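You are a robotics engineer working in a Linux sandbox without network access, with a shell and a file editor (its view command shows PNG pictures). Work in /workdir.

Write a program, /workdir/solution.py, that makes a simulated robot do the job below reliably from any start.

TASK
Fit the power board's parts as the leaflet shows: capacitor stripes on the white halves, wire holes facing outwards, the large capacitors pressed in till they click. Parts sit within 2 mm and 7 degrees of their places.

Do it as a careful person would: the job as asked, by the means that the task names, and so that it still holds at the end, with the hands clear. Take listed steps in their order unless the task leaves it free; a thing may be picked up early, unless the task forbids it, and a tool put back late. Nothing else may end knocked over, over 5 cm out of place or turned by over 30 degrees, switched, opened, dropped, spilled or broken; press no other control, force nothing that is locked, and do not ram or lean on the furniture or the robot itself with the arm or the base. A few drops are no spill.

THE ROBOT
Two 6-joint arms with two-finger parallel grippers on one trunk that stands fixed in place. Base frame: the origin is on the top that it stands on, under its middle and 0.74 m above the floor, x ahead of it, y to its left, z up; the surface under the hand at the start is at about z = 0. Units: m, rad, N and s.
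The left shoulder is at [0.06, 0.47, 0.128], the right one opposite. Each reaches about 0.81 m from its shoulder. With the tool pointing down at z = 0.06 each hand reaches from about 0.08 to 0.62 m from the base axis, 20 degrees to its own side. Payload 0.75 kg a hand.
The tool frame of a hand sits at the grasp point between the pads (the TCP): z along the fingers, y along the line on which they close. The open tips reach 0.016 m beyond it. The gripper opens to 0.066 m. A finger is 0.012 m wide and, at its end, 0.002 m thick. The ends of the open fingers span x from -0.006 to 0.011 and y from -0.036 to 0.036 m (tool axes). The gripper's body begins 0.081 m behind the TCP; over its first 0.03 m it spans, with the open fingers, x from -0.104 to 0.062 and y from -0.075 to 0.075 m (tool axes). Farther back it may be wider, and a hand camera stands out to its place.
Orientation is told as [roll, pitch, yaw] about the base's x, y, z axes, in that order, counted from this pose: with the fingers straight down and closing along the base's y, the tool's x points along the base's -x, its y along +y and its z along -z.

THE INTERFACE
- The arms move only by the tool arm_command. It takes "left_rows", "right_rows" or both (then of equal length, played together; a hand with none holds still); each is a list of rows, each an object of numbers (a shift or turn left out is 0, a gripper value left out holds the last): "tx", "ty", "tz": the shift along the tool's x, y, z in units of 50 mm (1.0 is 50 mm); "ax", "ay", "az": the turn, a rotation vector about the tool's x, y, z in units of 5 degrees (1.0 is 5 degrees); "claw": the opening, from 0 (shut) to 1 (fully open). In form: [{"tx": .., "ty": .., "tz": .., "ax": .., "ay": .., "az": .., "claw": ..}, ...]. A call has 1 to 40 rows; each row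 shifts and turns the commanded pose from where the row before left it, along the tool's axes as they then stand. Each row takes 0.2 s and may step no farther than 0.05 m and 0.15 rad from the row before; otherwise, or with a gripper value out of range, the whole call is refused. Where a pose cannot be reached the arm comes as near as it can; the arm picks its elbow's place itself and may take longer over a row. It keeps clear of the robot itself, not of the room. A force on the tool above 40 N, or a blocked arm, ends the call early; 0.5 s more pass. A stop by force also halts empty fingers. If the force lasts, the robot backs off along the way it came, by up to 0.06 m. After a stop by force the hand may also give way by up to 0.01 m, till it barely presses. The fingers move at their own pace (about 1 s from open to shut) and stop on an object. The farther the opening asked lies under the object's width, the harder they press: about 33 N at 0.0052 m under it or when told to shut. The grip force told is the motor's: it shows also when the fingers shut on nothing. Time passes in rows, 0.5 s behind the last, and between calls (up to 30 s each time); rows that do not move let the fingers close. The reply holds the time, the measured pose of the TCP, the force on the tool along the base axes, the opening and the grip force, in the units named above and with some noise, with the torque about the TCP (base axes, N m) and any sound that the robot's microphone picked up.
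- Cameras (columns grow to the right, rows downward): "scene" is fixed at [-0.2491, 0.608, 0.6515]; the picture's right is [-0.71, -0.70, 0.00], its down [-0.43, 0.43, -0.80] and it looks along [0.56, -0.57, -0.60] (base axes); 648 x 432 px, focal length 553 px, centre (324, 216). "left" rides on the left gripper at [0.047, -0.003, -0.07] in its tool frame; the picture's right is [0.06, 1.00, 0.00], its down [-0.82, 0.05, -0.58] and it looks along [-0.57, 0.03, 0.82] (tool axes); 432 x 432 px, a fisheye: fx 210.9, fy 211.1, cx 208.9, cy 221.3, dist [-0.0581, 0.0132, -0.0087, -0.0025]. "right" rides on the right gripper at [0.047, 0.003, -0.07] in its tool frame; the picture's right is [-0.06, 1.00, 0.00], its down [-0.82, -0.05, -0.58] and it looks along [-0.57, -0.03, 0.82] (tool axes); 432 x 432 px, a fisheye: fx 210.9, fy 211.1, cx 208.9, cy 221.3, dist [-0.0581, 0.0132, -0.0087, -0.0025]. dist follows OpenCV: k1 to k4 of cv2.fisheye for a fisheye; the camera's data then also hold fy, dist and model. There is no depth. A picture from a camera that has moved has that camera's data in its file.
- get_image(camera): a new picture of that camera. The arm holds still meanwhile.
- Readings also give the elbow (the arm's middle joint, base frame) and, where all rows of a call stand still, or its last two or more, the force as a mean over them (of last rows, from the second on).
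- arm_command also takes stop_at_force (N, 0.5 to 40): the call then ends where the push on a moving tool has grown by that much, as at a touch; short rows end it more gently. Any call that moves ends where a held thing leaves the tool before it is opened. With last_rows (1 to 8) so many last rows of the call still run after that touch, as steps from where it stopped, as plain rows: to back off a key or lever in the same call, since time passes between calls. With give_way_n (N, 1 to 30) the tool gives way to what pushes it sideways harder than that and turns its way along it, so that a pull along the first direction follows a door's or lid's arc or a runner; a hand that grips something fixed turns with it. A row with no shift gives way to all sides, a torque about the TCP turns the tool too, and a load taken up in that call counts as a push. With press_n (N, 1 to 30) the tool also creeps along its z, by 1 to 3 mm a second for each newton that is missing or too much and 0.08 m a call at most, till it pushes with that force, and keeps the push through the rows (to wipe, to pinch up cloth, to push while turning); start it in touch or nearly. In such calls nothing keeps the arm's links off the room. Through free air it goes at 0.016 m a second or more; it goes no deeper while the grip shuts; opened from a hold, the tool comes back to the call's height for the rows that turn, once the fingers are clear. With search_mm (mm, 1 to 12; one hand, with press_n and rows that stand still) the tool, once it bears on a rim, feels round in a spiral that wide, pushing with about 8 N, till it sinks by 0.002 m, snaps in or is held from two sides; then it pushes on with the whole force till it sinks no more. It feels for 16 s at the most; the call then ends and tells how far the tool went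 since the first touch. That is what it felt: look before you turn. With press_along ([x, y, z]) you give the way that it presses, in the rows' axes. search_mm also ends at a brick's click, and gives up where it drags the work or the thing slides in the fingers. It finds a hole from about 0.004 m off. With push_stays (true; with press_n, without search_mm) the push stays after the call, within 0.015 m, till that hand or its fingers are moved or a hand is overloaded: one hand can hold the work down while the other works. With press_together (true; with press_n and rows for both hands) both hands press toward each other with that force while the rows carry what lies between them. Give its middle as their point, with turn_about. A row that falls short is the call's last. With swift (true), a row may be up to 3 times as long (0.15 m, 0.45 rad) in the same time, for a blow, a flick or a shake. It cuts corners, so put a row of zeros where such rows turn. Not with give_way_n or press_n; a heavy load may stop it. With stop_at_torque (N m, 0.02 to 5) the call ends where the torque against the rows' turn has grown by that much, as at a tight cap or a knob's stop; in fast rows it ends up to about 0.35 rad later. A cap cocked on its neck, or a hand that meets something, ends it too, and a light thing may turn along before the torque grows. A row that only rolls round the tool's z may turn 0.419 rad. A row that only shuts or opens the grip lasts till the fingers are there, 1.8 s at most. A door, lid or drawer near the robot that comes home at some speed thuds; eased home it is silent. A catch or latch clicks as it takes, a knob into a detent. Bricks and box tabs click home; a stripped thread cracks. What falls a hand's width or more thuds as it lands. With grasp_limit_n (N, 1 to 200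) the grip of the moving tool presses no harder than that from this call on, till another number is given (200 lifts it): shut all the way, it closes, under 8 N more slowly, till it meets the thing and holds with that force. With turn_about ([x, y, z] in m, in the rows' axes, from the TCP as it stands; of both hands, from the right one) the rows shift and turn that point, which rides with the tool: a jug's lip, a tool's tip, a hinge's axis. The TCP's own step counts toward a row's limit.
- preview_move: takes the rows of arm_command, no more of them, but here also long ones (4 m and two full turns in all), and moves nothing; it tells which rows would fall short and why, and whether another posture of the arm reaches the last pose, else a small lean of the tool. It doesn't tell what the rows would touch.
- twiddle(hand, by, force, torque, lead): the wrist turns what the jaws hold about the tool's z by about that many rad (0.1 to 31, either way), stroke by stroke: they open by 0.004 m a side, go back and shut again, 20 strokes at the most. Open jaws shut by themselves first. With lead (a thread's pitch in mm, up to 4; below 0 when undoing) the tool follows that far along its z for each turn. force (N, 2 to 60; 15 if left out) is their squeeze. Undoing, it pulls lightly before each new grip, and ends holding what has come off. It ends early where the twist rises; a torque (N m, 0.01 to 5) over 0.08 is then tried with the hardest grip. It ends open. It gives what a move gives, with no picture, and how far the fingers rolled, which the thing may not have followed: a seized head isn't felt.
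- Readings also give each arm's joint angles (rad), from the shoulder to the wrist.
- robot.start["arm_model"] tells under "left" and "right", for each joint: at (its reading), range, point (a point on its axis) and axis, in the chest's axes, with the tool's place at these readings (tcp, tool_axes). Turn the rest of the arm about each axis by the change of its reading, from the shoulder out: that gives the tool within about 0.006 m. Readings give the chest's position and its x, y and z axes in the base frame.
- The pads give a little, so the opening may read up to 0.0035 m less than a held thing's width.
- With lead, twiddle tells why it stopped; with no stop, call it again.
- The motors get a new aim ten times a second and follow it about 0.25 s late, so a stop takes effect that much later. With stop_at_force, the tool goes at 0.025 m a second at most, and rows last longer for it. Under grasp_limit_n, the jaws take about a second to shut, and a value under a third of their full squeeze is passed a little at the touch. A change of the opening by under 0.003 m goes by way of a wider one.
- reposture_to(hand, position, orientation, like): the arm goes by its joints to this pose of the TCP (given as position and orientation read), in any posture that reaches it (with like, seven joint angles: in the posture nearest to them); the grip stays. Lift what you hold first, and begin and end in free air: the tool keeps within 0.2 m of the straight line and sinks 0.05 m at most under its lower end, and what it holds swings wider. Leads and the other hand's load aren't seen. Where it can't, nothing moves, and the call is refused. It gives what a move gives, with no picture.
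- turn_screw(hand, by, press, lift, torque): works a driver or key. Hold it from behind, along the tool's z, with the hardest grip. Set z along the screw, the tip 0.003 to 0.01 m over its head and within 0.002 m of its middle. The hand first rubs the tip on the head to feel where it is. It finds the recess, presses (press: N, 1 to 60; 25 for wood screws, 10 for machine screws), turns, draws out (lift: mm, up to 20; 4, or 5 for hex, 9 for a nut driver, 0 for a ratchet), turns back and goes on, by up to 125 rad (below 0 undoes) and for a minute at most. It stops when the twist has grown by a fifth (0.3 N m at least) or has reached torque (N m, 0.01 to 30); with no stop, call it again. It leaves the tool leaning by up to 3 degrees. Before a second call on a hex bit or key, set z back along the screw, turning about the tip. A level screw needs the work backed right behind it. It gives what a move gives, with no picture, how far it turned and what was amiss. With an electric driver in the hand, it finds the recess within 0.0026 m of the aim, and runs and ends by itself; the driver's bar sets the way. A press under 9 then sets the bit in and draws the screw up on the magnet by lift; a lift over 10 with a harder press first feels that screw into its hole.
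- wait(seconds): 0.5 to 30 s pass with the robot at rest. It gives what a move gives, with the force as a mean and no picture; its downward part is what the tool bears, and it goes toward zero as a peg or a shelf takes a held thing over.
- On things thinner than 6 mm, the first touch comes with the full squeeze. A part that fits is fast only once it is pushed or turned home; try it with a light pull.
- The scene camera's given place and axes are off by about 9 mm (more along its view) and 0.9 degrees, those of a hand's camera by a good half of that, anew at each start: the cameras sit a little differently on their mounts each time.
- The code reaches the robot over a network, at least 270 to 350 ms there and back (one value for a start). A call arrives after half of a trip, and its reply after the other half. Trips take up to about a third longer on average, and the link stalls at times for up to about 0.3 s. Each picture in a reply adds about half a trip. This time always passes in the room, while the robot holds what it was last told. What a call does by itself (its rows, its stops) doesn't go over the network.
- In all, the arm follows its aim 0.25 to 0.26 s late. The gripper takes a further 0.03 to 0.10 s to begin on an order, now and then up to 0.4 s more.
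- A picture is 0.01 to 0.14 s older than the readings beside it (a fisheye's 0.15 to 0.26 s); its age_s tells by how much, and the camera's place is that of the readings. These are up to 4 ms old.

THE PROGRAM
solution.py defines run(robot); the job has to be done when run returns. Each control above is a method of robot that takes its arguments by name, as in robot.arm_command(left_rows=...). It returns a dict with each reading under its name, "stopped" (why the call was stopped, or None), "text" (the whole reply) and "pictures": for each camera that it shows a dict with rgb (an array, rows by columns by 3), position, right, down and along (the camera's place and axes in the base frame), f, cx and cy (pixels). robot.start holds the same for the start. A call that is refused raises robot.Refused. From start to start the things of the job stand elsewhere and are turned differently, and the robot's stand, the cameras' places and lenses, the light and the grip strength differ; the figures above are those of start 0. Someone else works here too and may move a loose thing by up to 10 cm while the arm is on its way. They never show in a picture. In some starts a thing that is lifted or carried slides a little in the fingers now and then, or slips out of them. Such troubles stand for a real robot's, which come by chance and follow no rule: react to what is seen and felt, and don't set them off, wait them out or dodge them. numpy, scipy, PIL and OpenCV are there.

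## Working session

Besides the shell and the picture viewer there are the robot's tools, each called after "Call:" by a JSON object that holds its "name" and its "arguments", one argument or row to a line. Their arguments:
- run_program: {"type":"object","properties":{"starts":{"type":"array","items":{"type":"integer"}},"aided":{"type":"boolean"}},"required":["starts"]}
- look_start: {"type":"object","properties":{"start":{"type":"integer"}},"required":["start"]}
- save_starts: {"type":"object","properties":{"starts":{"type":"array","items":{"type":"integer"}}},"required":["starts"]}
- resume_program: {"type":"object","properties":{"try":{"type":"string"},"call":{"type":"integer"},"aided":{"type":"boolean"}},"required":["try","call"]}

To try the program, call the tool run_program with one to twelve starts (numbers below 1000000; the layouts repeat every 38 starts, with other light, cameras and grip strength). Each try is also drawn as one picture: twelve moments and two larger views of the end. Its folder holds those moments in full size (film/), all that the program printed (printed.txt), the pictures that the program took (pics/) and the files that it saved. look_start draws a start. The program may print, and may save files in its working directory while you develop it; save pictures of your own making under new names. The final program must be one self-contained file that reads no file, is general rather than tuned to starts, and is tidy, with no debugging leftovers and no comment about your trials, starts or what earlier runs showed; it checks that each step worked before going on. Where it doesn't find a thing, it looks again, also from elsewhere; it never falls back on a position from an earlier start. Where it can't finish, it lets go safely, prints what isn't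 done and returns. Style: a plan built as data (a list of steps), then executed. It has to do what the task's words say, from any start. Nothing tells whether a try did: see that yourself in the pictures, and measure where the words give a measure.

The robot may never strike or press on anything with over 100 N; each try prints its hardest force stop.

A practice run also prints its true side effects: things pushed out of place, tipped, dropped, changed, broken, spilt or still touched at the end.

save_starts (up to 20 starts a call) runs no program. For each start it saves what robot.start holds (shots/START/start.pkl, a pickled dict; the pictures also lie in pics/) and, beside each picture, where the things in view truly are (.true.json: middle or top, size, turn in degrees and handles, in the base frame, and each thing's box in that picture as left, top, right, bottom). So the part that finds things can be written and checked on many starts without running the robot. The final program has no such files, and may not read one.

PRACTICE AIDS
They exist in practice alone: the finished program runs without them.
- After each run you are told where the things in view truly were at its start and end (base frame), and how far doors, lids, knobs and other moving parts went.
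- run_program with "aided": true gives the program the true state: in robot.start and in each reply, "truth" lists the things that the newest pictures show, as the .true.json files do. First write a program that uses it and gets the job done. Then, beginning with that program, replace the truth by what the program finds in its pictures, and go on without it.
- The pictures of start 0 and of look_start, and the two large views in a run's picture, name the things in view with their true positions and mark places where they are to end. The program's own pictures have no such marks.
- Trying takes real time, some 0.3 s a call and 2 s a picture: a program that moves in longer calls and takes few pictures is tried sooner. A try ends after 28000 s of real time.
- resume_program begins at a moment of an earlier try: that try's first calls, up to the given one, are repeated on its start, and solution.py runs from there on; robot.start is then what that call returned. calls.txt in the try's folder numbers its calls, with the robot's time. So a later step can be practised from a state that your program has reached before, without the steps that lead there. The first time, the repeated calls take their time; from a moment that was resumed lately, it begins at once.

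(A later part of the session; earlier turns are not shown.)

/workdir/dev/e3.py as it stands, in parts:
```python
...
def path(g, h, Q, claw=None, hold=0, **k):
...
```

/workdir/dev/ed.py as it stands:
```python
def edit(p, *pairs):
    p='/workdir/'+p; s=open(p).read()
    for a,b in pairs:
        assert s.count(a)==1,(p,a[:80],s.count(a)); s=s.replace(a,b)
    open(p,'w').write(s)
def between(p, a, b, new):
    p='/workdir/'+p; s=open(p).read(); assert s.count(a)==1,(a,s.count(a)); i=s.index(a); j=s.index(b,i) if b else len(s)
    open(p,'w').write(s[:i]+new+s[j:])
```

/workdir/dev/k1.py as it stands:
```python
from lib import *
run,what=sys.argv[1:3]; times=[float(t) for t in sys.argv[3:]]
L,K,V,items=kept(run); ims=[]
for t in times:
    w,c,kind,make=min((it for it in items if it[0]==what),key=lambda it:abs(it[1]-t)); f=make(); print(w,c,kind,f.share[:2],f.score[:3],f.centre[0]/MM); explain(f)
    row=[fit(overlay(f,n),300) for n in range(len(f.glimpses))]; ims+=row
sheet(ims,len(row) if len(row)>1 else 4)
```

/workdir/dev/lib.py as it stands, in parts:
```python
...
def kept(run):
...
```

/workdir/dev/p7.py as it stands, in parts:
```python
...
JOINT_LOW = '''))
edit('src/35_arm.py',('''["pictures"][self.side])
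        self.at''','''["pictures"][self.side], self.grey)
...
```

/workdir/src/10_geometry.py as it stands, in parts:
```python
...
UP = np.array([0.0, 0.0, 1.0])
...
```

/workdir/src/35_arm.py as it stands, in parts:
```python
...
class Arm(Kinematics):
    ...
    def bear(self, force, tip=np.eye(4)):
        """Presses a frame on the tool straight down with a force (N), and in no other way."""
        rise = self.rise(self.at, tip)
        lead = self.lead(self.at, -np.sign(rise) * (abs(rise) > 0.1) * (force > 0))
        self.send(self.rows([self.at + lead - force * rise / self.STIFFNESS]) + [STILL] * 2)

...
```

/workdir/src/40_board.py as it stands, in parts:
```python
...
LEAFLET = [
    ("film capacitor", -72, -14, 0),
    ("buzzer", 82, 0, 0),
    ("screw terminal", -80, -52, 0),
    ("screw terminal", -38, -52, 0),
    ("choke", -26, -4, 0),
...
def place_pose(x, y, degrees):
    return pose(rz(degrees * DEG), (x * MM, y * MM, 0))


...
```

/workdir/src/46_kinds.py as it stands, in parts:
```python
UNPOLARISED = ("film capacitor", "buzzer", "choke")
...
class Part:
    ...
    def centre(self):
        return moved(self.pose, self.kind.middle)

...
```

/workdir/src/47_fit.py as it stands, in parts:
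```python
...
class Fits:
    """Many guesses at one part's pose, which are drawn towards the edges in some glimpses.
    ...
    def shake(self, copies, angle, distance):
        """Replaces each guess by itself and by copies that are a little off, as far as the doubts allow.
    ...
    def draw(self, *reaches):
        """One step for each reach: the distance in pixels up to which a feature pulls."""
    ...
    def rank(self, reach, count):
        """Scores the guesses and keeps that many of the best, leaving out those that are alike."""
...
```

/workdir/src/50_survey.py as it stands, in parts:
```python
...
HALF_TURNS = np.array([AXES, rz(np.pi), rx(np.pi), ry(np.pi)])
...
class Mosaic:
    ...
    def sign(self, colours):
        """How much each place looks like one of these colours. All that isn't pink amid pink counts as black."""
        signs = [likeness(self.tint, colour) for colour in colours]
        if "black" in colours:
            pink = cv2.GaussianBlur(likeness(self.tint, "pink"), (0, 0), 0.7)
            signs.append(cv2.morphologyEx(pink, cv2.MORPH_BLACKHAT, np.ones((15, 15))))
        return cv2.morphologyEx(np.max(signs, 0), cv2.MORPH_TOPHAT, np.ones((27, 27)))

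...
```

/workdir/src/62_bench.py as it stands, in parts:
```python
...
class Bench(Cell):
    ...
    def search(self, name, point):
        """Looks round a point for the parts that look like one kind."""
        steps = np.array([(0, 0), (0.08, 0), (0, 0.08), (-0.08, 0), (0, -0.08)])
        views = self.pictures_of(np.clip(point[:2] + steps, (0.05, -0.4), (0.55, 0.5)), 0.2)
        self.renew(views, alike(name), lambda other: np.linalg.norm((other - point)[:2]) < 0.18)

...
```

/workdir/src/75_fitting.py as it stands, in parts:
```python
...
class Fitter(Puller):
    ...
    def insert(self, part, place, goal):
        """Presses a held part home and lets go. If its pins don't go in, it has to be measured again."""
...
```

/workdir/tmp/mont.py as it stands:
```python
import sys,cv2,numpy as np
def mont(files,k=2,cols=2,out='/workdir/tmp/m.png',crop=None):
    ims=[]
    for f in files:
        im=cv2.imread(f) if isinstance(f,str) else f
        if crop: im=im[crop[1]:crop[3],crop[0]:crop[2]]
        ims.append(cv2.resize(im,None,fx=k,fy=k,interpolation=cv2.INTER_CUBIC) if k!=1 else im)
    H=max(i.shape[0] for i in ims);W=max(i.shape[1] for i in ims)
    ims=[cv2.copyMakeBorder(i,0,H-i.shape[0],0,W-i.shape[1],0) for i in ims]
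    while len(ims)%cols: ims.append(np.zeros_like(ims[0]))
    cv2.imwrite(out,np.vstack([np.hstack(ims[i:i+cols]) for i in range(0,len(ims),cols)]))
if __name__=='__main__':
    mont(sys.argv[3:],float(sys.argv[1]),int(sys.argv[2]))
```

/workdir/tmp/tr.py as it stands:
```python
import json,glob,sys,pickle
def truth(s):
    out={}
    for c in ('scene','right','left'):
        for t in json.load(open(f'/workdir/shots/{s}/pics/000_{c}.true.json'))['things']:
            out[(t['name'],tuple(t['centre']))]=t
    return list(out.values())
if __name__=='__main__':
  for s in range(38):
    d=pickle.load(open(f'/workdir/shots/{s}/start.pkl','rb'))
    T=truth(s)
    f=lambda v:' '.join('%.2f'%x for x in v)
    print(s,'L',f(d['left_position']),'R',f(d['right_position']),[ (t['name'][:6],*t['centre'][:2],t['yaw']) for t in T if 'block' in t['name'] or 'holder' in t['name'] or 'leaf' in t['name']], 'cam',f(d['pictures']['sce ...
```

```bash
cd /workdir; python - <<'E'
import sys; sys.path.insert(0,'dev')
from ed import *
edit('src/35_arm.py',('''        """Presses a frame on the tool straight down with a force (N), and in no other way."""
        rise = self.rise(self.at, tip)
        lead = self.lead(self.at, -np.sign(rise) * (abs(rise) > 0.1) * (force > 0))''','''        """Presses a frame on the tool straight down with a force (N), and in no other way. With none, it just stays down."""
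        rise = self.rise(self.at, tip)
        lead = self.lead(self.at, -np.sign(rise) * (abs(rise) > 0.1) * (1.0 if force else 0.7))'''))
E
grep -h "seat screw" runs/029_start*/trace.txt | cut -c1-150; echo; grep -n "seat screw" runs/029_start6/trace.txt | cut -c1-60; sed -n 1,230p src/45_models.py | grep -n -A14 '"screw terminal"' | head -60
```

```text
1822  seat screw terminal 2 0.51 [ 0.8 -0.7 -0.4] [-0.   0.1  0.6] true [ 2.2 -0.2] z+0.6 yaw -1 tilt 0
2047  seat screw terminal 2 0.50 [-0.2 -0.1  0.2] [-0.1  0.4  0.6] true [ 2.2 -0.1] z+0.6 yaw 0 tilt 0
3578  seat screw terminal 4 0.50 [ 0.7  0.2 -0.4] [-0.4 -0.3  0.1] true [ 2.1 -0.2] z+0.6 yaw -1 tilt 0
3578  seat screw terminal 4 0.53 [-0.5  0.1 -0.1] [ 0.1 -0.1  0. ] true [ 2.1 -0.1] z+0.6 yaw 0 tilt 0
1190  seat screw terminal 2 -0.16 False true [ -0.9 -44.1] z-21.4 yaw -10 tilt 90
1201  seat screw terminal 4 -0.18 False true [ -0.9 -44.1] z-21.4 yaw -10 tilt 90
1333  seat screw terminal 2 0.54 [ 0.7 -0.2 -0.9] [-0.2 -0.3 -0.5] true [ 2.1 -0.1] z+0.6 yaw -1 tilt 0
1417  seat screw terminal 2 0.46 [ 1.6 -0.4 -0.5] [-0.1 -0.3  0.7] true [ 2.2 -0.1] z+0.6 yaw 0 tilt 0
2634  seat screw terminal 4 -0.17 False true [44. -0.] z+0.6 yaw 0 tilt 0
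2634  seat screw terminal 4 0.50 [ 1.2 -0.5 -0.2] [-0.1  0.   0.4] true [ 2. -0.] z+0.6 yaw 0 tilt 0
2645  seat screw terminal 2 -0.13 False true [44. -0.] z+0.6 yaw 0 tilt 0
2656  seat screw terminal 4 -0.27 False true [44. -0.] z+0.6 yaw 0 tilt 0
2820  seat screw terminal 2 0.52 [-0.7 -0.3 -0.8] [-0.3 -0.2  0.9] true [ 2.2 -0.3] z+0.6 yaw -1 tilt 0
 915  seat screw terminal 2 0.46 [ -0.7   0.5 179.4] [-0.1 -0.3  0.4] true [2. 0.] z+0.6 yaw -1 tilt 0
 930  seat screw terminal 4 0.45 [ 0.7 -0.5 -0.6] [-0.   0.1  0.2] true [2. 0.] z+0.6 yaw -1 tilt 0
1136  seat screw terminal 2 0.52 [-0.3  0.9 -0.1] [ 0.1 -0.2 -0.1] true [ 2. -0.] z+0.6 yaw 0 tilt 0
2324  seat screw terminal 4 0.50 [ 0.4  0.  -0.6] [-0.5  0.  -0.2] true [1.9 0.2] z+0.6 yaw -1 tilt 0
2324  seat screw terminal 4 0.52 [ 0.6 -0.2 -0.2] [ 0.1 -0.2 -0.2] true [1.9 0.1] z+0.6 yaw -0 tilt 0
 670  seat screw terminal 2 0.44 [ 0.5 -0.  -0.1] [ 0.3 -0.1  1.1] true [ 2.3 -0.4] z+0.6 yaw 0 tilt 0
 952  seat screw terminal 2 0.47 [ 1.6  0.6 -0.2] [-0.6  0.2  0.6] true [ 2.2 -0.2] z+0.6 yaw -1 tilt 0
2492  seat screw terminal 4 0.51 [ 0.7  1.  -0.2] [-0.2  0.2  0.6] true [ 2.3 -0.4] z+0.6 yaw 0 tilt 0
2492  seat screw terminal 4 0.56 [ 0.2 -0.6 -0.1] [-0.4  0.4  0.4] true [ 2.2 -0.2] z+0.6 yaw -1 tilt 0
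 579  seat screw terminal 2 0.55 [-0.8  0.5  0.3] [-0.2 -0.4  0.9] true [1.4 0.9] z+0.6 yaw -1 tilt 0
 699  seat screw terminal 2 0.51 [ 3.  -0.8 -0.1] [ 0.1  0.8 -0.8] true [1.5 0.3] z+0.6 yaw -1 tilt 0
2051  seat screw terminal 3 0.55 [1.6 1.2 0.4] [0.2 0.1 0. ] true [1.6 0.5] z+0.6 yaw -0 tilt 0
2051  seat screw terminal 4 0.52 [ 1.2  0.6 -0.1] [0.2 0.  0.3] true [1.6 0.3] z+0.6 yaw -0 tilt 0
 525  seat screw terminal 2 0.43 [ 0.3  0.7 -0.7] [-0.1 -0.3  0.7] true [1.5 0.7] z+0.6 yaw -2 tilt 0
 647  seat screw terminal 2 0.48 [ 3.2 -0.9 -1.6] [-0.3  0.9 -0.3] true [1.6 0.3] z+0.6 yaw -1 tilt 0
2076  seat screw terminal 4 0.52 [ 0.5  0.5 -0.9] [-0.  -0.2 -0. ] true [1.4 0.8] z+0.6 yaw -2 tilt 0
2076  seat screw terminal 4 0.57 [ 0.  -0.2 -0.6] [-0.4 -0.1 -0.1] true [1.4 0.4] z+0.6 yaw -2 tilt 0
 530  seat screw terminal 2 0.53 [-0.6 -0.5 -1.2] [-0.1 -0.7  1. ] true [1.8 0.2] z+0.6 yaw -2 tilt 0
 682  seat screw terminal 2 0.53 [-0.6 -0.2  0. ] [ 0.1 -0.2  0.9] true [1.7 0.2] z+0.6 yaw -0 tilt 0
2190  seat screw terminal 4 0.51 [ 0.6  0.3 -0.7] [-0.3  0.   1.2] true [1.7 0.4] z+0.6 yaw -2 tilt 0
2190  seat screw terminal 4 0.56 [ 0.9 -0.1  0.2] [-0.2  0.   0.9] true [1.7 0.2] z+0.6 yaw -0 tilt 0
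 908  seat screw terminal 2 0.53 [-0.2  0.7 -0.8] [-0.6 -0.   0.8] true [ 2.3 -0.4] z+0.6 yaw -1 tilt 0
1068  seat screw terminal 2 0.50 [1.9 0.1 0.1] [-0.1  0.3  0.2] true [ 2.3 -0.2] z+0.6 yaw -1 tilt 0
2464  seat screw terminal 4 0.49 [ 0.9  0.2 -0.5] [-0.2  0.1  0.8] true [ 2.5 -0.7] z+0.6 yaw -0 tilt 0
2464  seat screw terminal 4 0.51 [ 1.5  0.3 -0.2] [0.2 0.2 0.3] true [ 2.5 -0.3] z+0.6 yaw -0 tilt 0
 963  seat screw terminal 2 0.52 [-0.9 -0.3 -0.2] [-0.4  0.4  0.5] true [1.5 0.7] z+0.6 yaw -1 tilt 0
1092  seat screw terminal 2 0.51 [ 1.9 -0.5  0.1] [ 0.2  0.3 -0.1] true [1.5 0.3] z+0.6 yaw -1 tilt 0
2730  seat screw terminal 4 0.43 [-2.3 -0.5  0.1] [-0.1 -0.5 -0.2] true [1.7 0.4] z+0.6 yaw -0 tilt 0
2730  seat screw terminal 4 0.57 [ 0.7 -0.   0.2] [ 0.3 -0.  -0.4] true [1.7 0.2] z+0.6 yaw -0 tilt 0
 511  seat screw terminal 2 0.60 [-0.9 -0.2 -0.9] [ 0.5 -0.2  0.6] true [ 2.3 -0.5] z+0.6 yaw -1 tilt 0
 624  seat screw terminal 2 0.49 [-0.4 -0.3 -0.4] [ 0.  -0.6  0.8] true [ 2.3 -0.2] z+0.6 yaw 0 tilt 0
2182  seat screw terminal 4 0.61 [ 0.3  0.3 -0.9] [-0.2 -0.2 -0.1] true [ 2.3 -0.4] z+0.6 yaw -1 tilt 0
2182  seat screw terminal 4 0.56 [ 0.9 -0.7 -0.2] [-0.3 -0.3 -0.1] true [ 2.3 -0.2] z+0.6 yaw 0 tilt 0
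 625  seat screw terminal 2 0.51 [ 0.8  1.7 -0. ] [-0.2 -0.2  1.8] true [1.9 0.2] z+0.6 yaw -0 tilt 0
 633  seat screw terminal 4 0.53 [  -1.2    1.2 -179.8] [ 0.1 -0.2  0.8] true [1.9 0.2] z+0.6 yaw -0 tilt 0
 734  seat screw terminal 2 0.49 [ -0.6  -0.3 179.5] [ 0.2 -0.4  0.9] true [2. 0.] z+0.6 yaw -0 tilt 0
 745  seat screw terminal 4 0.53 [ -0.5  -2.1 179.9] [ 0.2 -0.2  0.8] true [2. 0.] z+0.6 yaw -0 tilt 0
 853  seat screw terminal 2 0.54 [0.1 1.8 0.1] [-0.2 -0.1  1.9] true [1.9 0.2] z+0.6 yaw -0 tilt 0
 861  seat screw terminal 4 0.53 [  -1.6    0.6 -179.6] [-0.1 -0.1  0.7] true [1.9 0.2] z+0.6 yaw -0 tilt 0
 978  seat screw terminal 2 0.55 [ 0.2  1.4 -0. ] [ 0.1 -0.2  1.4] true [1.8 0.3] z+0.6 yaw -0 tilt 0
 987  seat screw terminal 4 0.55 [  1.5  -1.  180. ] [ 0.2 -0.2  0.5] true [1.8 0.3] z+0.6 yaw -0 tilt 0
1104  seat screw terminal 2 0.56 [-0.   1.  -0.4] [-0.5 -0.1  2.1] true [1.9 0.2] z+0.6 yaw -1 tilt 0
1112  seat screw terminal 4 0.54 [  0.4  -0.  179.6] [-0.2 -0.1  0.8] true [1.9 0.2] z+0.6 yaw -1 tilt 0
1210  seat screw terminal 2 0.43 [ 1.7 -0.1 -0.6] [-0.1 -0.2  0.7] true [1.9 0.2] z+0.6 yaw -1 tilt 0
1329  seat screw terminal 2 0.53 [-1.6 -0.3 -0.1] [ 0.1 -0.1  0.2] true [2. 0.] z+0.6 yaw -0 tilt 0
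2904  seat screw terminal 4 0.47 [ 0.  -0.6 -1.1] [ 0.3 -0.3  0. ] true [ 2.1 -0.1] z+0.6 yaw -1 tilt 0
2904  seat screw terminal 4 0.57 [-0.5 -0.   0. ] [ 0.4 -0.1 -0.2] true [ 2.1 -0. ] z+0.6 yaw 0 tilt 0
 502  seat screw terminal 2 0.48 [-0.3  0.7 -0.1] [ 0.2 -0.2  0.1] true [1.3 1.1] z+0.6 yaw -1 tilt 0
 608  seat screw terminal 2 0.50 [-0.5 -0.5 -0.3] [ 0.3 -0.5  1.1] true [1.4 0.4] z+0.6 yaw -2 tilt 0
1828  seat screw terminal 4 0.55 [ 1.1  0.3 -0.1] [-0.2  0.3  0.1] true [1.1 1.3] z+0.6 yaw -1 tilt 0
1828  seat screw terminal 4 0.57 [ 0.6 -0.9  0.1] [-0.4  0.2  0.2] true [1.1 0.6] z+0.6 yaw 0 tilt 0

68: 625  seat screw terminal 2 0.51 [ 0.8  1.7 -0. ] [-0.2 -
69: 633  seat screw terminal 4 0.53 [  -1.2    1.2 -179.8] [
86: 734  seat screw terminal 2 0.49 [ -0.6  -0.3 179.5] [ 0.
87: 745  seat screw terminal 4 0.53 [ -0.5  -2.1 179.9] [ 0.
104: 853  seat screw terminal 2 0.54 [0.1 1.8 0.1] [-0.2 -0.
105: 861  seat screw terminal 4 0.53 [  -1.6    0.6 -179.6] 
122: 978  seat screw terminal 2 0.55 [ 0.2  1.4 -0. ] [ 0.1 
123: 987  seat screw terminal 4 0.55 [  1.5  -1.  180. ] [ 0
142:1104  seat screw terminal 2 0.56 [-0.   1.  -0.4] [-0.5 
143:1112  seat screw terminal 4 0.54 [  0.4  -0.  179.6] [-0
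160:1210  seat screw terminal 2 0.43 [ 1.7 -0.1 -0.6] [-0.1 
178:1329  seat screw terminal 2 0.53 [-1.6 -0.3 -0.1] [ 0.1 
413:2904  seat screw terminal 4 0.47 [ 0.  -0.6 -1.1] [ 0.3 
414:2904  seat screw terminal 4 0.57 [-0.5 -0.   0. ] [ 0.4 
223:    "screw terminal": terminal(),
224-    "choke": Model().drum(9.9, (0, 3), "black").drum(9.2, (3, 19), "copper").drum(9.9, (19, 21.9), "black"),
225-    "small capacitor": capacitor(7.9, 24.7, "purple"),
226-    "power relay": Model().box((-6.4, 6.4), (-14.5, 14.5), (0, 24.8), "cream").patch((-5.1, 5.1), (9, 12.6), 24.8, 1, "black"),
227-    "transformer": transformer(),
228-    "heat sink": heat_sink(),
229-    "large capacitor": capacitor(12.4, 39.7, "black"),
230-}
```

```bash
cd /workdir; sed -n 1,230p src/45_models.py; cd dev; python k1.py 029_start6 seat 625 633 734 745
```

```text
# ---------------------------------------------------------------- what the parts look like

PIN_LENGTH = 6.0
PIN_DEPTH = PIN_LENGTH * MM
AXES = np.eye(3)
ROUND = np.array([rz(a) for a in np.arange(24) * 15 * DEG])
CUBE = np.array([R for R in (AXES[list(order)] * signs for order in itertools.permutations(range(3))
                             for signs in itertools.product((1, -1), repeat=3)) if np.linalg.det(R) > 0])
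FOLD, CONTOUR, MARK, PIN = range(4)

# Each colour beside the table's grey: mean and scatter of log brightness, log red/green and
# log blue/green, and how much it tells when it is found.
COLOURS = {
    "yellow": ((0.0, 0.14, -0.8), (0.6, 0.12, 0.35), 1.0),
    "sky": ((-0.25, -0.42, 0.22), (0.55, 0.22, 0.12), 1.0),
    "blue": ((-0.45, -0.35, 0.42), (0.55, 0.24, 0.2), 1.0),
    "purple": ((-0.45, 0.38, 0.68), (0.55, 0.25, 0.35), 1.0),
    "copper": ((-0.9, 0.58, -0.55), (0.65, 0.28, 0.33), 1.0),
    "black": ((-1.4, 0.04, 0.0), (0.72, 0.2, 0.14), 0.7),
    "cream": ((0.3, 0.035, -0.075), (0.6, 0.07, 0.06), 0.3),
    "label": ((0.4, 0.02, -0.01), (0.35, 0.1, 0.1), 0.3),
    "pale": ((0.1, 0.02, -0.02), (0.45, 0.12, 0.12), 0.4),
    "silver": ((0.05, 0.0, 0.0), (0.6, 0.1, 0.1), 0.4),
    "bright": ((0.55, 0.03, -0.06), (0.26, 0.08, 0.08), 0.0),
    "pink": ((0.15, 0.23, 0.0), (0.5, 0.075, 0.07), 0.0),
    "steel blue": ((0.05, -0.14, 0.12), (0.5, 0.055, 0.06), 0.0),
    "socket": ((-0.4, -0.03, 0.02), (1.1, 0.17, 0.11), 1.0),
}


def spread_over(low, high, spacing):
    """The middles of about equal pieces of a span."""
    count = max(1, round((high - low) / spacing))
    return low + (np.arange(count) + 0.5) * (high - low) / count


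class Model:
    """A thing's edges and coloured surfaces, put together in mm from boxes, drums, marks and pins."""

    def __init__(self, spacing=3.0):
        self.spacing = spacing
        self.boxes, self.drums, self.lines, self.spots = [], [], [], []

    def line(self, points, directions, lengths, normals, sort):
        """Adds edge points between faces with these two normals."""
        rows = np.zeros((len(points), 14))
        rows[:, :3], rows[:, 3:6], rows[:, 6:9], rows[:, 9:12] = points, directions, *normals
        rows[:, 12], rows[:, 13] = lengths, sort
        self.lines.append(rows)

    def edge(self, start, end, normals, sort=MARK):
        start, end = np.array(start, float), np.array(end, float)
        length = np.linalg.norm(end - start)
        shares = spread_over(0, length, self.spacing / (1 + (sort == PIN))) / length
        self.line(start + shares[:, None] * (end - start), unit(end - start), length / len(shares), normals, sort)

    def circle(self, radius, z, rises, x=0.0):
        """Adds a round edge between two faces whose normals rise by these angles (degrees)."""
        angles = spread_over(0, 2 * np.pi, min(self.spacing / radius, 0.8))
        out = np.c_[np.cos(angles), np.sin(angles), 0 * angles]
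        normals = [out * np.cos(rise * DEG) + UP * np.sin(rise * DEG) for rise in rises]
        self.line(out * radius + (x, 0, z), np.cross(UP, out), 2 * np.pi * radius / len(out), normals,
                  MARK if rises[0] == rises[1] else FOLD)

    def surface(self, points, normals, area, colour):
        self.spots += [[*p, *n, area / len(points), colour] for p, n in zip(*np.broadcast_arrays(points, normals))]

    def paint(self, covered, colour):
        for spot in self.spots:
            if covered(np.array(spot[:3]), np.array(spot[3:6])):
                spot[7] = colour

    def box(self, x, y, z, colour):
        spans = np.array([x, y, z], float)
        self.boxes.append(spans)
        for a, b, c in ((0, 1, 2), (1, 2, 0), (2, 0, 1)):
            for i, j in itertools.product((0, 1), repeat=2):
                corner = AXES[a] * spans[a, i] + AXES[b] * spans[b, j]
                self.edge(*(corner + AXES[c] * end for end in spans[c]), (AXES[a] * (2 * i - 1), AXES[b] * (2 * j - 1)), FOLD)
            grid = [AXES[b] * u + AXES[c] * v for u in spread_over(*spans[b], self.spacing)
                    for v in spread_over(*spans[c], self.spacing)]
            for i in (0, 1):
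                area = np.ptp(spans[b]) * np.ptp(spans[c])
                self.surface(np.array(grid) + AXES[a] * spans[a, i], AXES[a] * (2 * i - 1), area, colour)
        return self

    def drum(self, radius, z, colour, bevel=0.0):
        self.drums.append((radius, *z))
        out = ROUND[:, :, 0]
        for height in spread_over(*z, self.spacing):
            self.surface(out * radius + UP * height, out, 2 * np.pi * radius * np.ptp(z) / len(spread_over(*z, self.spacing)), colour)
        for height, facing in zip(z, (-1, 1)):
            self.circle(radius - bevel, height, (90 * facing, 45 * facing * bool(bevel)))
            if bevel:
                self.circle(radius, height - bevel * facing, (45 * facing, 0))
            self.surface(UP[None] * height, UP * facing, np.pi * 1.5 ** 2, colour)
            for r in spread_over(1.5, radius, self.spacing):
                self.surface(out[::1 if r > 5 else 3] * r + UP * height, UP * facing, 2 * np.pi * r * self.spacing, colour)
        return self

    def patch(self, x, y, z, facing, colour):
        """A rectangular mark on a face: one of the three spans is a single number."""
        spans = np.array([np.broadcast_to(span, 2) for span in (x, y, z)], float)
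        a = np.argmin(np.ptp(spans, axis=1))
        b, c, normal = (a + 1) % 3, (a + 2) % 3, AXES[a] * facing
        corners = [AXES[a] * spans[a, 0] + AXES[b] * spans[b, i] + AXES[c] * spans[c, j]
                   for i, j in ((0, 0), (1, 0), (1, 1), (0, 1))]
        for start, end in zip(corners, corners[1:] + corners[:1]):
            self.edge(start, end, (normal, normal))
        self.paint(lambda p, n: n @ normal > 0.9 and np.all((p > spans[:, 0] - 0.6) & (p < spans[:, 1] + 0.6)), None)
        grid = [AXES[a] * spans[a, 0] + AXES[b] * u + AXES[c] * v
                for u in spread_over(*spans[b], self.spacing) for v in spread_over(*spans[c], self.spacing)]
        self.surface(np.array(grid), normal, np.ptp(spans[b]) * np.ptp(spans[c]), colour)
        return self

    def dot(self, radius, z, colour, x=0.0):
        """A round mark on a top face."""
        self.circle(radius, z, (90, 90), x)
        self.paint(lambda p, n: n[2] > 0.9 and np.linalg.norm(p - (x, 0, z)) < radius + 0.4, colour)
        return self

    def stripe(self, radii, z, bevel, degrees, colour):
        """A stripe up a drum's +x side and over its shoulder."""
        for out in (rz(sign * degrees * DEG)[:, 0] for sign in (-1, 1)):
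            self.edge(*(out * radii[1] + UP * height for height in (z[0], z[1] - bevel)), (out, out))
            self.edge(*(out * radius + UP * z[1] for radius in (radii[0], radii[1] - bevel)), (UP, UP))
        self.paint(lambda p, n: p[2] > z[0] and p[0] > np.cos(degrees * DEG) * np.hypot(p[0], p[1]), colour)
        return self

    def pins(self, places):
        for x, y in places:
            self.edge((x, y, -0.5), (x, y, 0.5 - PIN_LENGTH), (0 * UP, 0 * UP), PIN)
        return self

    @cached_property
    def edges(self):
        """Points, directions, the two faces' normals, lengths and sorts, without buried points."""
        rows = np.vstack(self.lines)
        rows = rows[~self.covered(rows[:, :3] + 0.6 * (rows[:, 6:9] + rows[:, 9:12]), 0 * UP)].astype(np.float32)
        return rows[:, :3], rows[:, 3:6], rows[:, 6:9], rows[:, 9:12], rows[:, 12], rows[:, 13].astype(int)

    @cached_property
    def faces(self):
        """The surfaces' points, normals, areas and colour numbers, without buried points."""
        rows = np.array([spot[:7] + [list(COLOURS).index(spot[7])] for spot in self.spots if spot[7]], np.float32)
        rows = rows[~self.covered(rows[:, :3] + 0.6 * rows[:, 3:6], 0 * UP)]
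        return rows[:, :3], rows[:, 3:6], rows[:, 6], rows[:, 7].astype(int)

    def covered(self, points, ways):
        """Whether the ways that start at these points pass through the thing."""
        ways = np.where(abs(ways) < 1e-6, np.float32(1e-6), ways)
        hit = False
        for spans in self.boxes:
            near, far = ((spans[:, i].astype(np.float32) + inset - points) / ways for i, inset in ((0, 0.3), (1, -0.3)))
            low, high = np.minimum(near, far), np.maximum(near, far)
            enter = np.maximum(np.maximum(low[..., 0], low[..., 1]), np.maximum(low[..., 2], 0))
            hit = hit | (enter < np.minimum(np.minimum(high[..., 0], high[..., 1]), np.minimum(high[..., 2], 1)))
        (x, y, z), (u, v, w) = np.moveaxis(points, -1, 0), np.moveaxis(ways, -1, 0)
        for radius, bottom, top in self.drums:
            speed = u * u + v * v
            nearest = -(x * u + y * v) / speed
            half = np.sqrt(np.maximum(nearest ** 2 - (x * x + y * y - (radius - 0.3) ** 2) / speed, 0))
            near, far = (bottom + 0.3 - z) / w, (top - 0.3 - z) / w
            enter = np.maximum(np.maximum(nearest - half, np.minimum(near, far)), 0)
            hit = hit | (enter < np.minimum(np.minimum(nearest + half, np.maximum(near, far)), 1))
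        return hit

    def outline(self, eyes):
        """The edges as seen from these eyes (mm): points, directions, lengths, sorts, and which are in sight."""
        points, directions, first, second, lengths, sorts = self.edges
        grazing = np.linalg.norm(eyes, axis=1)[:, None] * np.where(sorts == MARK, 0.22, 0.06)
        first, second = (eyes @ n.T > (points * n).sum(1) + grazing for n in (first, second))
        points, directions, lengths = [np.broadcast_to(points, (len(eyes), *points.shape))], [directions], [lengths]
        facing, sorts = [first | second | (sorts == PIN)], [sorts + (first != second)]
        for radius, bottom, top in self.drums:
            heights = spread_over(bottom, top, self.spacing)
            half = np.arccos(np.minimum(radius / np.maximum(np.hypot(eyes[:, 0], eyes[:, 1]), 1e-6), 1))
            angles = np.repeat(np.arctan2(eyes[:, 1], eyes[:, 0])[:, None] + half[:, None] * [-1, 1], len(heights), 1)
            ring = np.broadcast_arrays(radius * np.cos(angles), radius * np.sin(angles), np.tile(heights, 2))
            points.append(np.stack(ring, -1).astype(np.float32))
            directions.append(np.tile(UP, (2 * len(heights), 1)))
            lengths.append(np.full(2 * len(heights), (top - bottom) / len(heights)))
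            facing.append(np.broadcast_to(half[:, None] > 0, angles.shape))
            sorts.append(np.full(angles.shape, CONTOUR))
        points = np.concatenate(points, 1)
        seen = np.concatenate(facing, 1) & ~self.covered(points, eyes[:, None] - points)
        return points, np.concatenate(directions), np.concatenate(lengths), np.concatenate(sorts, 1), seen


def capacitor(radius, height, colour):
    bevel, lid = 0.076 * radius, 0.682 * radius
    model = Model().drum(radius, (0, height), colour, bevel).stripe((lid, radius), (3.5, height), bevel, 29, "pale")
    return model.dot(lid, height, "silver")


def terminal():
    model = Model(2.5).box((-11.4, 11.4), (-5.8, 5.8), (0, 16.8), "sky")
    for x in (-7.62, 0, 7.62):
        model.dot(2.5, 16.8, None, x).patch((x - 2.1, x + 2.1), -5.8, (3.3, 9.7), -1, "socket")
    return model


def heat_sink():
    model = Model(4).box((-17, 17), (-1.6, 1.6), (0, 37.6), "black").box((-8, 8), (-6.3, -1.6), (2.4, 22.4), "black")
    for x in (-16.8, -13.5, -10.2, 10.2, 13.5, 16.8):
        model.box((x - 0.6, x + 0.6), (-6.3, 6.3), (0, 37.6), "black")
    for rows in model.lines:
        between_fins = (abs(rows[:, 0]) > 9) & (abs(rows[:, 0]) < 17.3)
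        rows[between_fins, 12] *= 0.3
    return model.patch((-2.2, 2.2), -6.3, (14.3, 18.7), -1, "silver")


def transformer():
    model = Model(4).box((-20.1, 20.1), (-17.1, 17.1), (0, 21.8), "blue").box((-13.4, 13.4), (-15, 15), (21.8, 27.9), "blue")
    return model.patch((-10.9, 10.9), (-12.4, 12.4), 27.9, 1, "label").patch((-19.3, -15), (-13.4, 13.4), 21.8, 1, "yellow")


MODELS = {
    "film capacitor": Model().box((-13, 13), (-5.3, 5.3), (0, 18.9), "yellow"),
    "buzzer": Model(2.5).drum(8.8, (0, 13.7), "black").dot(1.5, 13.7, "silver"),
    "screw terminal": terminal(),
    "choke": Model().drum(9.9, (0, 3), "black").drum(9.2, (3, 19), "copper").drum(9.9, (19, 21.9), "black"),
    "small capacitor": capacitor(7.9, 24.7, "purple"),
    "power relay": Model().box((-6.4, 6.4), (-14.5, 14.5), (0, 24.8), "cream").patch((-5.1, 5.1), (9, 12.6), 24.8, 1, "black"),
    "transformer": transformer(),
    "heat sink": heat_sink(),
    "large capacitor": capacitor(12.4, 39.7, "black"),
}
seat 621.2 screw terminal [0.51] [437.454] [225.448   9.382  32.155]
437 prior -3 | F 44/80 C 83/158 M 44/104 P 0/0 col 1020/1023 | F 49/83 C 94/162 M 62/99 P 0/0 col 1205/1226 [ 0.3 -0.2 -0.3 -0. ]
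seat 621.2 screw terminal [0.51] [437.454] [225.448   9.382  32.155]
437 prior -3 | F 44/80 C 83/158 M 44/104 P 0/0 col 1020/1023 | F 49/83 C 94/162 M 62/99 P 0/0 col 1205/1226 [ 0.3 -0.2 -0.3 -0. ]
seat 729.8 screw terminal [0.487] [416.609] [225.655   9.607  31.297]
417 prior -1 | F 3/26 C 92/152 M 67/103 P 0/0 col 899/899 | F 30/88 C 111/170 M 31/90 P 0/0 col 1550/1642 [ 0.  -0.  -0.  -0.1]
seat 729.8 screw terminal [0.487] [416.609] [225.655   9.607  31.297]
417 prior -1 | F 3/26 C 92/152 M 67/103 P 0/0 col 899/899 | F 30/88 C 111/170 M 31/90 P 0/0 col 1550/1642 [ 0.  -0.  -0.  -0.1]
```

View /workdir/tmp/m.png

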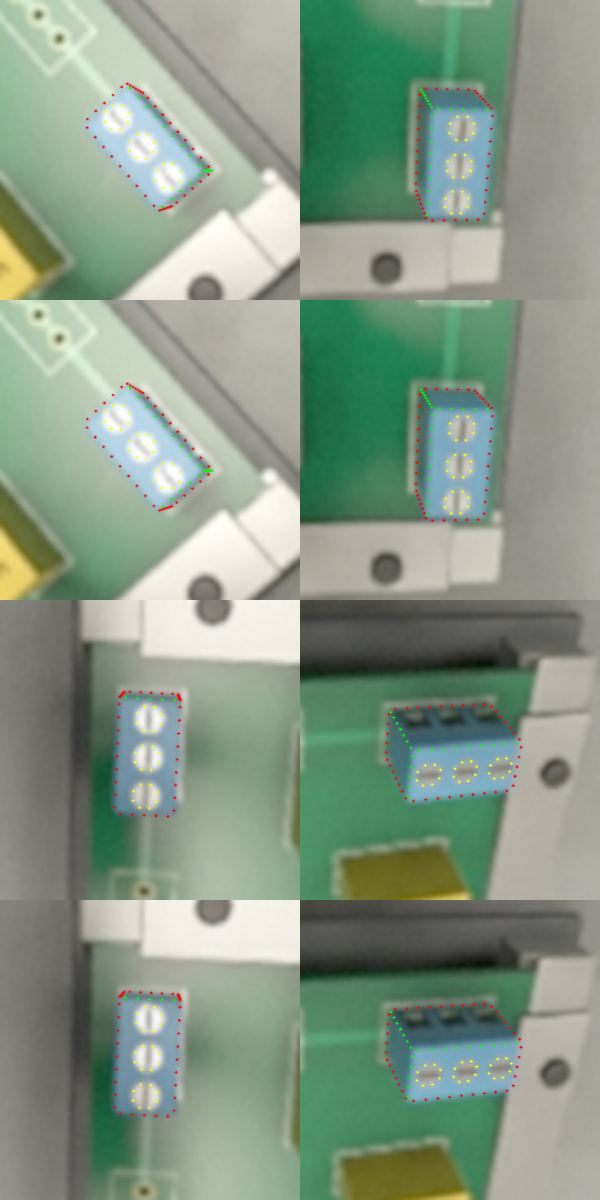

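```bash
cd /workdir/dev; cat > m4.py <<'E'
from lib import *
import re,collections
M=collections.defaultdict(list)
for f in sorted(glob.glob('/workdir/runs/02[59]_start*/trace.txt')):
    kind=None
    for l in open(f):
        m=re.search(r'== (?:fit|make sure of) the (.*) at',l)
        if m: kind=m.group(1)
        m=re.search(r'held (\S+) (\d+) (?:rival (\d+))?',l)
        if m and m.group(3): M[kind].append(int(m.group(2))-int(m.group(3)))
for k,v in M.items(): print(k,len(v),sorted(v)[:14],np.median(v))
D=collections.defaultdict(list); Z=collections.defaultdict(list)
for run in sys.argv[1:]:
    L,K,V,items=kept(run)
    for w,c,kind,make in items:
        if w=='seat':
            f=make()
            if f.share[0]<0.25: continue
            B=L['extra']['board']; goal=min((B@place_pose(x,y,d) for n,x,y,d in LEAFLET if n==kind),key=lambda G:np.linalg.norm(G[:3,3]-f.centre[0]))
            if kind in UNPOLARISED: continue
            s=[]
            for H in HALF_TURNS[:2]:
                g=Fits(f.kind,f.glimpses,[goal[:3,:3]@H]*3,f.centre[0]+np.arange(-1,2)[:,None]*0.001*UP,[0.08,0.08,0.05,0.0015,0.0015,0.003]).shake(3,0.06,0.001).draw(3,2,1.5,1.2,1).rank(1,1); s.append(g.score[0])
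            D[kind].append(round((s[0]-s[1])/len(f.glimpses)))
for k,v in D.items(): print(k,sorted(v))
E
time python m4.py 029_start6 029_start14 029_start2 029_start27 029_start30
```

```text
film capacitor 24 [0, 0, 0, 1, 1, 1, 1, 1, 1, 1, 1, 1, 1, 1] 1.0
buzzer 54 [0, 0, 0, 0, 0, 0, 0, 0, 0, 0, 0, 0, 0, 0] 1.0
choke 22 [1, 5, 6, 7, 7, 8, 9, 10, 11, 11, 11, 14, 15, 15] 12.5
power relay 11 [179, 179, 183, 214, 224, 239, 251, 271, 271, 292, 298] 239.0
large capacitor 34 [122, 125, 137, 153, 155, 167, 184, 188, 207, 212, 215, 225, 245, 247] 257.0
screw terminal 54 [26, 29, 34, 39, 41, 42, 44, 44, 47, 47, 48, 50, 53, 57] 78.5
transformer 10 [703, 716, 736, 750, 768, 777, 790, 792, 827, 878] 772.5
heat sink 16 [145, 146, 163, 198, 211, 229, 244, 251, 256, 265, 272, 295, 302, 303] 253.5
small capacitor 5 [78, 141, 149, 170, 179] 149.0
screw terminal [-16, -16, -15, -14, -14, -12, -12, -10, -7, -7, -7, -6, 1, 1, 1, 2, 3, 10, 13, 14, 16, 18, 21, 21, 23, 24, 24, 27, 29, 29, 29]
small capacitor [0, 2, 6, 8, 9, 12, 15, 15, 16, 16, 16, 17, 23, 33, 37, 37, 38, 55, 57, 59]
power relay [44, 44, 46, 48, 49, 52, 55, 56, 56, 57, 57, 58, 60, 61, 62, 62, 62, 62, 63, 64, 66, 67, 67, 71, 72, 74, 75, 75, 79, 79, 80, 80, 82]
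transformer [132, 135, 136, 144, 167, 201, 232, 253, 261, 266, 288]
heat sink [6, 11, 13, 14, 21, 24, 36, 44, 59, 61]
large capacitor [21, 22, 22, 23, 26, 27, 29, 30, 31, 33, 33, 34, 34, 39, 40, 41, 41, 42, 43, 46, 48, 53]
real	0m24.626s
user	0m24.118s
sys	0m0.296s
```

```bash
cd /workdir; python - <<'E'
import re,glob,collections,numpy as np
D=collections.defaultdict(list)
for f in sorted(glob.glob('runs/02[59]_start*/trace.txt')):
    for l in open(f):
        m=re.search(r'seat (.*) (\d) (\S+) \[(.*?)\] \[(.*?)\] true \[(.*?)\] z(\S+) yaw (\S+) tilt (\S+)',l)
        if m:
            a=np.array(m.group(4).split(),float); d=np.array(m.group(5).split(),float); z=float(m.group(7)); 
            D[m.group(1)].append((int(m.group(2)),*a,*d,z,float(m.group(9)),float(m.group(8))))
np.set_printoptions(precision=1,suppress=True,linewidth=200)
for k,v in D.items():
    v=np.array(v); z0=np.median(v[:,7]); good=(abs(v[:,7]-z0)<0.6)&(v[:,8]<2)
    g=v[good]; print(k,len(v),'good',len(g),'z pct',np.percentile(g[:,6],[0,5,50,95,100]),'xy max',np.sort(np.hypot(g[:,4],g[:,5]))[-3:],'ang',np.sort(np.linalg.norm(g[:,1:4],axis=1)%179)[-4:])
    for r in v[~good]: print('     bad: views %d seen ang %s d %s | true dz %.1f tilt %.0f yaw %.0f'%(r[0],r[1:4],r[4:7],r[7]-z0,r[8],r[9]))
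E
```

```text
film capacitor 43 good 43 z pct [-1.1 -0.9 -0.3  0.5  0.7] xy max [1.  1.1 1.1] ang [2.5 2.7 2.9 3.5]
buzzer 40 good 40 z pct [-0.9 -0.7 -0.1  0.4  0.7] xy max [0.8 0.9 1.2] ang [1.4 1.4 1.6 2.1]
choke 43 good 43 z pct [-1.3 -1.3 -0.4  0.2  0.3] xy max [0.7 0.8 0.8] ang [1.3 1.3 1.3 1.5]
small capacitor 91 good 91 z pct [-0.7 -0.4  0.4  1.4  1.7] xy max [0.8 0.8 1.1] ang [1.9 1.9 1.9 2. ]
power relay 137 good 137 z pct [-0.4 -0.3  0.2  0.9  1.1] xy max [1.5 1.5 1.7] ang [2.7 2.8 3.  3.2]
transformer 47 good 47 z pct [-1.8 -1.4 -0.5  0.4  1. ] xy max [0.8 0.9 1. ] ang [1.8 1.8 2.1 2.2]
heat sink 38 good 38 z pct [-1.  -0.7 -0.2  0.3  0.5] xy max [0.8 1.1 1.1] ang [1.1 1.1 1.2 1.3]
large capacitor 99 good 55 z pct [0.2 0.4 0.9 1.6 2. ] xy max [0.8 0.9 1. ] ang [1.5 1.5 1.6 3.2]
     bad: views 2 seen ang [-1.3 -1.5  0.1] d [-0.3  0.1  1.6] | true dz 0.0 tilt 2 yaw 0
     bad: views 4 seen ang [-1.2 -1.5 -0. ] d [0.1 0.1 1.6] | true dz 0.0 tilt 2 yaw 0
     bad: views 2 seen ang [-0.1 -1.5  0.2] d [-0.  -0.2  1.6] | true dz 0.0 tilt 2 yaw 0
     bad: views 2 seen ang [-0.3  0.1  0.2] d [ 0.7 -0.2  0.7] | true dz -1.0 tilt 0 yaw 0
     bad: views 4 seen ang [-0.  -0.1  0.2] d [-0.   0.6  0.9] | true dz -1.0 tilt 0 yaw 0
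     bad: views 2 seen ang [-0.   0.1  0.4] d [ 0.2 -0.5 -0. ] | true dz -1.0 tilt 0 yaw 0
     bad: views 4 seen ang [-0.1  0.2 -0.1] d [0.3 0.7 0.7] | true dz -1.0 tilt 0 yaw 0
     bad: views 2 seen ang [-0.4  0.5 -0.1] d [-0.5 -0.1  0.9] | true dz -1.0 tilt 0 yaw -0
     bad: views 4 seen ang [-0.1  0.   0. ] d [-0.3  0.   0.5] | true dz -1.0 tilt 0 yaw -0
     bad: views 2 seen ang [-0.  -0.  -0.2] d [-0.2  0.4  1. ] | true dz -1.0 tilt 0 yaw -1
     bad: views 2 seen ang [-0.1 -0.1  0. ] d [ 0.6 -0.6  0.5] | true dz -1.0 tilt 0 yaw -1
     bad: views 2 seen ang [-0.2  0.2  0.1] d [ 0.1 -0.1  0.5] | true dz -1.0 tilt 0 yaw -1
     bad: views 4 seen ang [-0.  -0.   0.1] d [ 0.1 -0.2  0. ] | true dz -1.0 tilt 0 yaw -1
     bad: views 4 seen ang [-0.  -0.1 -0.7] d [ 0.4 -0.4  0.1] | true dz -1.0 tilt 0 yaw -1
     bad: views 2 seen ang [ 1.3  2.  -0.1] d [-1.1 -0.3  2. ] | true dz 1.0 tilt 2 yaw 0
     bad: views 4 seen ang [1.2 2.  0. ] d [-1.  -0.5  1.3] | true dz 1.0 tilt 2 yaw 0
     bad: views 2 seen ang [0.3 2.2 0.1] d [-0.9 -0.4  1. ] | true dz 0.0 tilt 2 yaw 0
     bad: views 4 seen ang [0.6 2.2 0.2] d [-0.1 -0.2  1. ] | true dz 0.0 tilt 2 yaw 0
     bad: views 2 seen ang [ 0.2 -2.   0.5] d [-0.1 -0.5  0.6] | true dz 0.0 tilt 2 yaw 0
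     bad: views 4 seen ang [ 0.1 -1.9  0.8] d [-0.   0.4  0.8] | true dz 0.0 tilt 2 yaw 0
     bad: views 2 seen ang [-0.2  0.2 -0. ] d [-0.1 -0.3  0.6] | true dz -1.0 tilt 0 yaw -1
     bad: views 4 seen ang [0.2 0.3 0.2] d [ 0.3 -0.   1. ] | true dz -1.0 tilt 0 yaw -0
     bad: views 2 seen ang [0.2 0.2 0.3] d [ 0.  -0.4  0.1] | true dz -1.0 tilt 0 yaw -0
     bad: views 2 seen ang [-0.1 -0.1  0.3] d [ 0.3 -0.1  0.3] | true dz -1.0 tilt 0 yaw -0
     bad: views 4 seen ang [-0.   0.1  0.1] d [ 0.1 -0.3  0.1] | true dz -1.0 tilt 0 yaw -1
     bad: views 4 seen ang [-0.3 -0.4 -0.2] d [ 0.2 -0.4  0. ] | true dz -1.0 tilt 0 yaw -1
     bad: views 2 seen ang [ 0.1  0.2 -0.4] d [ 0.5 -0.2  1.7] | true dz -1.0 tilt 0 yaw -0
     bad: views 4 seen ang [ 0.1  0.2 -0.2] d [ 0.7 -0.5  1.4] | true dz -1.0 tilt 0 yaw -0
     bad: views 2 seen ang [ 0.4 -1.3 -0.1] d [ 0.2 -0.3  1.4] | true dz 0.0 tilt 2 yaw -0
     bad: views 4 seen ang [ 0.1 -1.6  0.5] d [ 0.3 -0.2  1. ] | true dz 0.0 tilt 2 yaw -0
     bad: views 2 seen ang [-0.9 -0.1  0.6] d [ 0.5 -0.3  1.4] | true dz -1.0 tilt 0 yaw 0
     bad: views 4 seen ang [-0.1 -0.3  0.2] d [ 0.5 -0.2  0.6] | true dz -1.0 tilt 0 yaw 0
     bad: views 2 seen ang [ 1.2 -0.9 -0.1] d [-0.2  0.2  1.7] | true dz 0.0 tilt 2 yaw 0
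     bad: views 4 seen ang [ 1.4 -1.2 -0.4] d [0.3 0.2 0.2] | true dz 0.0 tilt 2 yaw 0
     bad: views 4 seen ang [-0.1 -0.4 -0.2] d [-0.3  0.2  1.3] | true dz -1.0 tilt 0 yaw 1
     bad: views 4 seen ang [ 1.7 -1.1 -0.3] d [-0.5  0.5  0.6] | true dz 0.0 tilt 2 yaw 1
     bad: views 2 seen ang [-0.5 -0.3 -0. ] d [-0.1 -0.3  0.7] | true dz -1.0 tilt 0 yaw -0
     bad: views 4 seen ang [ 0.  -0.5  0.5] d [-0.   0.5  0.1] | true dz -1.0 tilt 0 yaw -0
     bad: views 2 seen ang [-0.1 -0.1  0.3] d [ 0.6 -0.3  0.3] | true dz -1.0 tilt 0 yaw 0
     bad: views 4 seen ang [0.1 0.1 0.1] d [-0.2 -0.3  0.5] | true dz -1.0 tilt 0 yaw 0
     bad: views 2 seen ang [-0.3  0.1  0.4] d [-0.6 -0.5  0.8] | true dz -1.0 tilt 0 yaw -0
     bad: views 2 seen ang [-0.5  0.1 -0. ] d [0.4 0.1 0.8] | true dz -1.0 tilt 0 yaw -0
     bad: views 4 seen ang [-0.1 -0.2  0.5] d [-0.2  0.2  0.1] | true dz -1.0 tilt 0 yaw 0
     bad: views 4 seen ang [-0.1 -0.3  0. ] d [0.4 0.4 0.6] | true dz -1.0 tilt 0 yaw 0
screw terminal 90 good 90 z pct [-0.8 -0.3  0.5  1.3  2.1] xy max [0.9 1.  1. ] ang [2.4 3.1 3.3 3.7]
```

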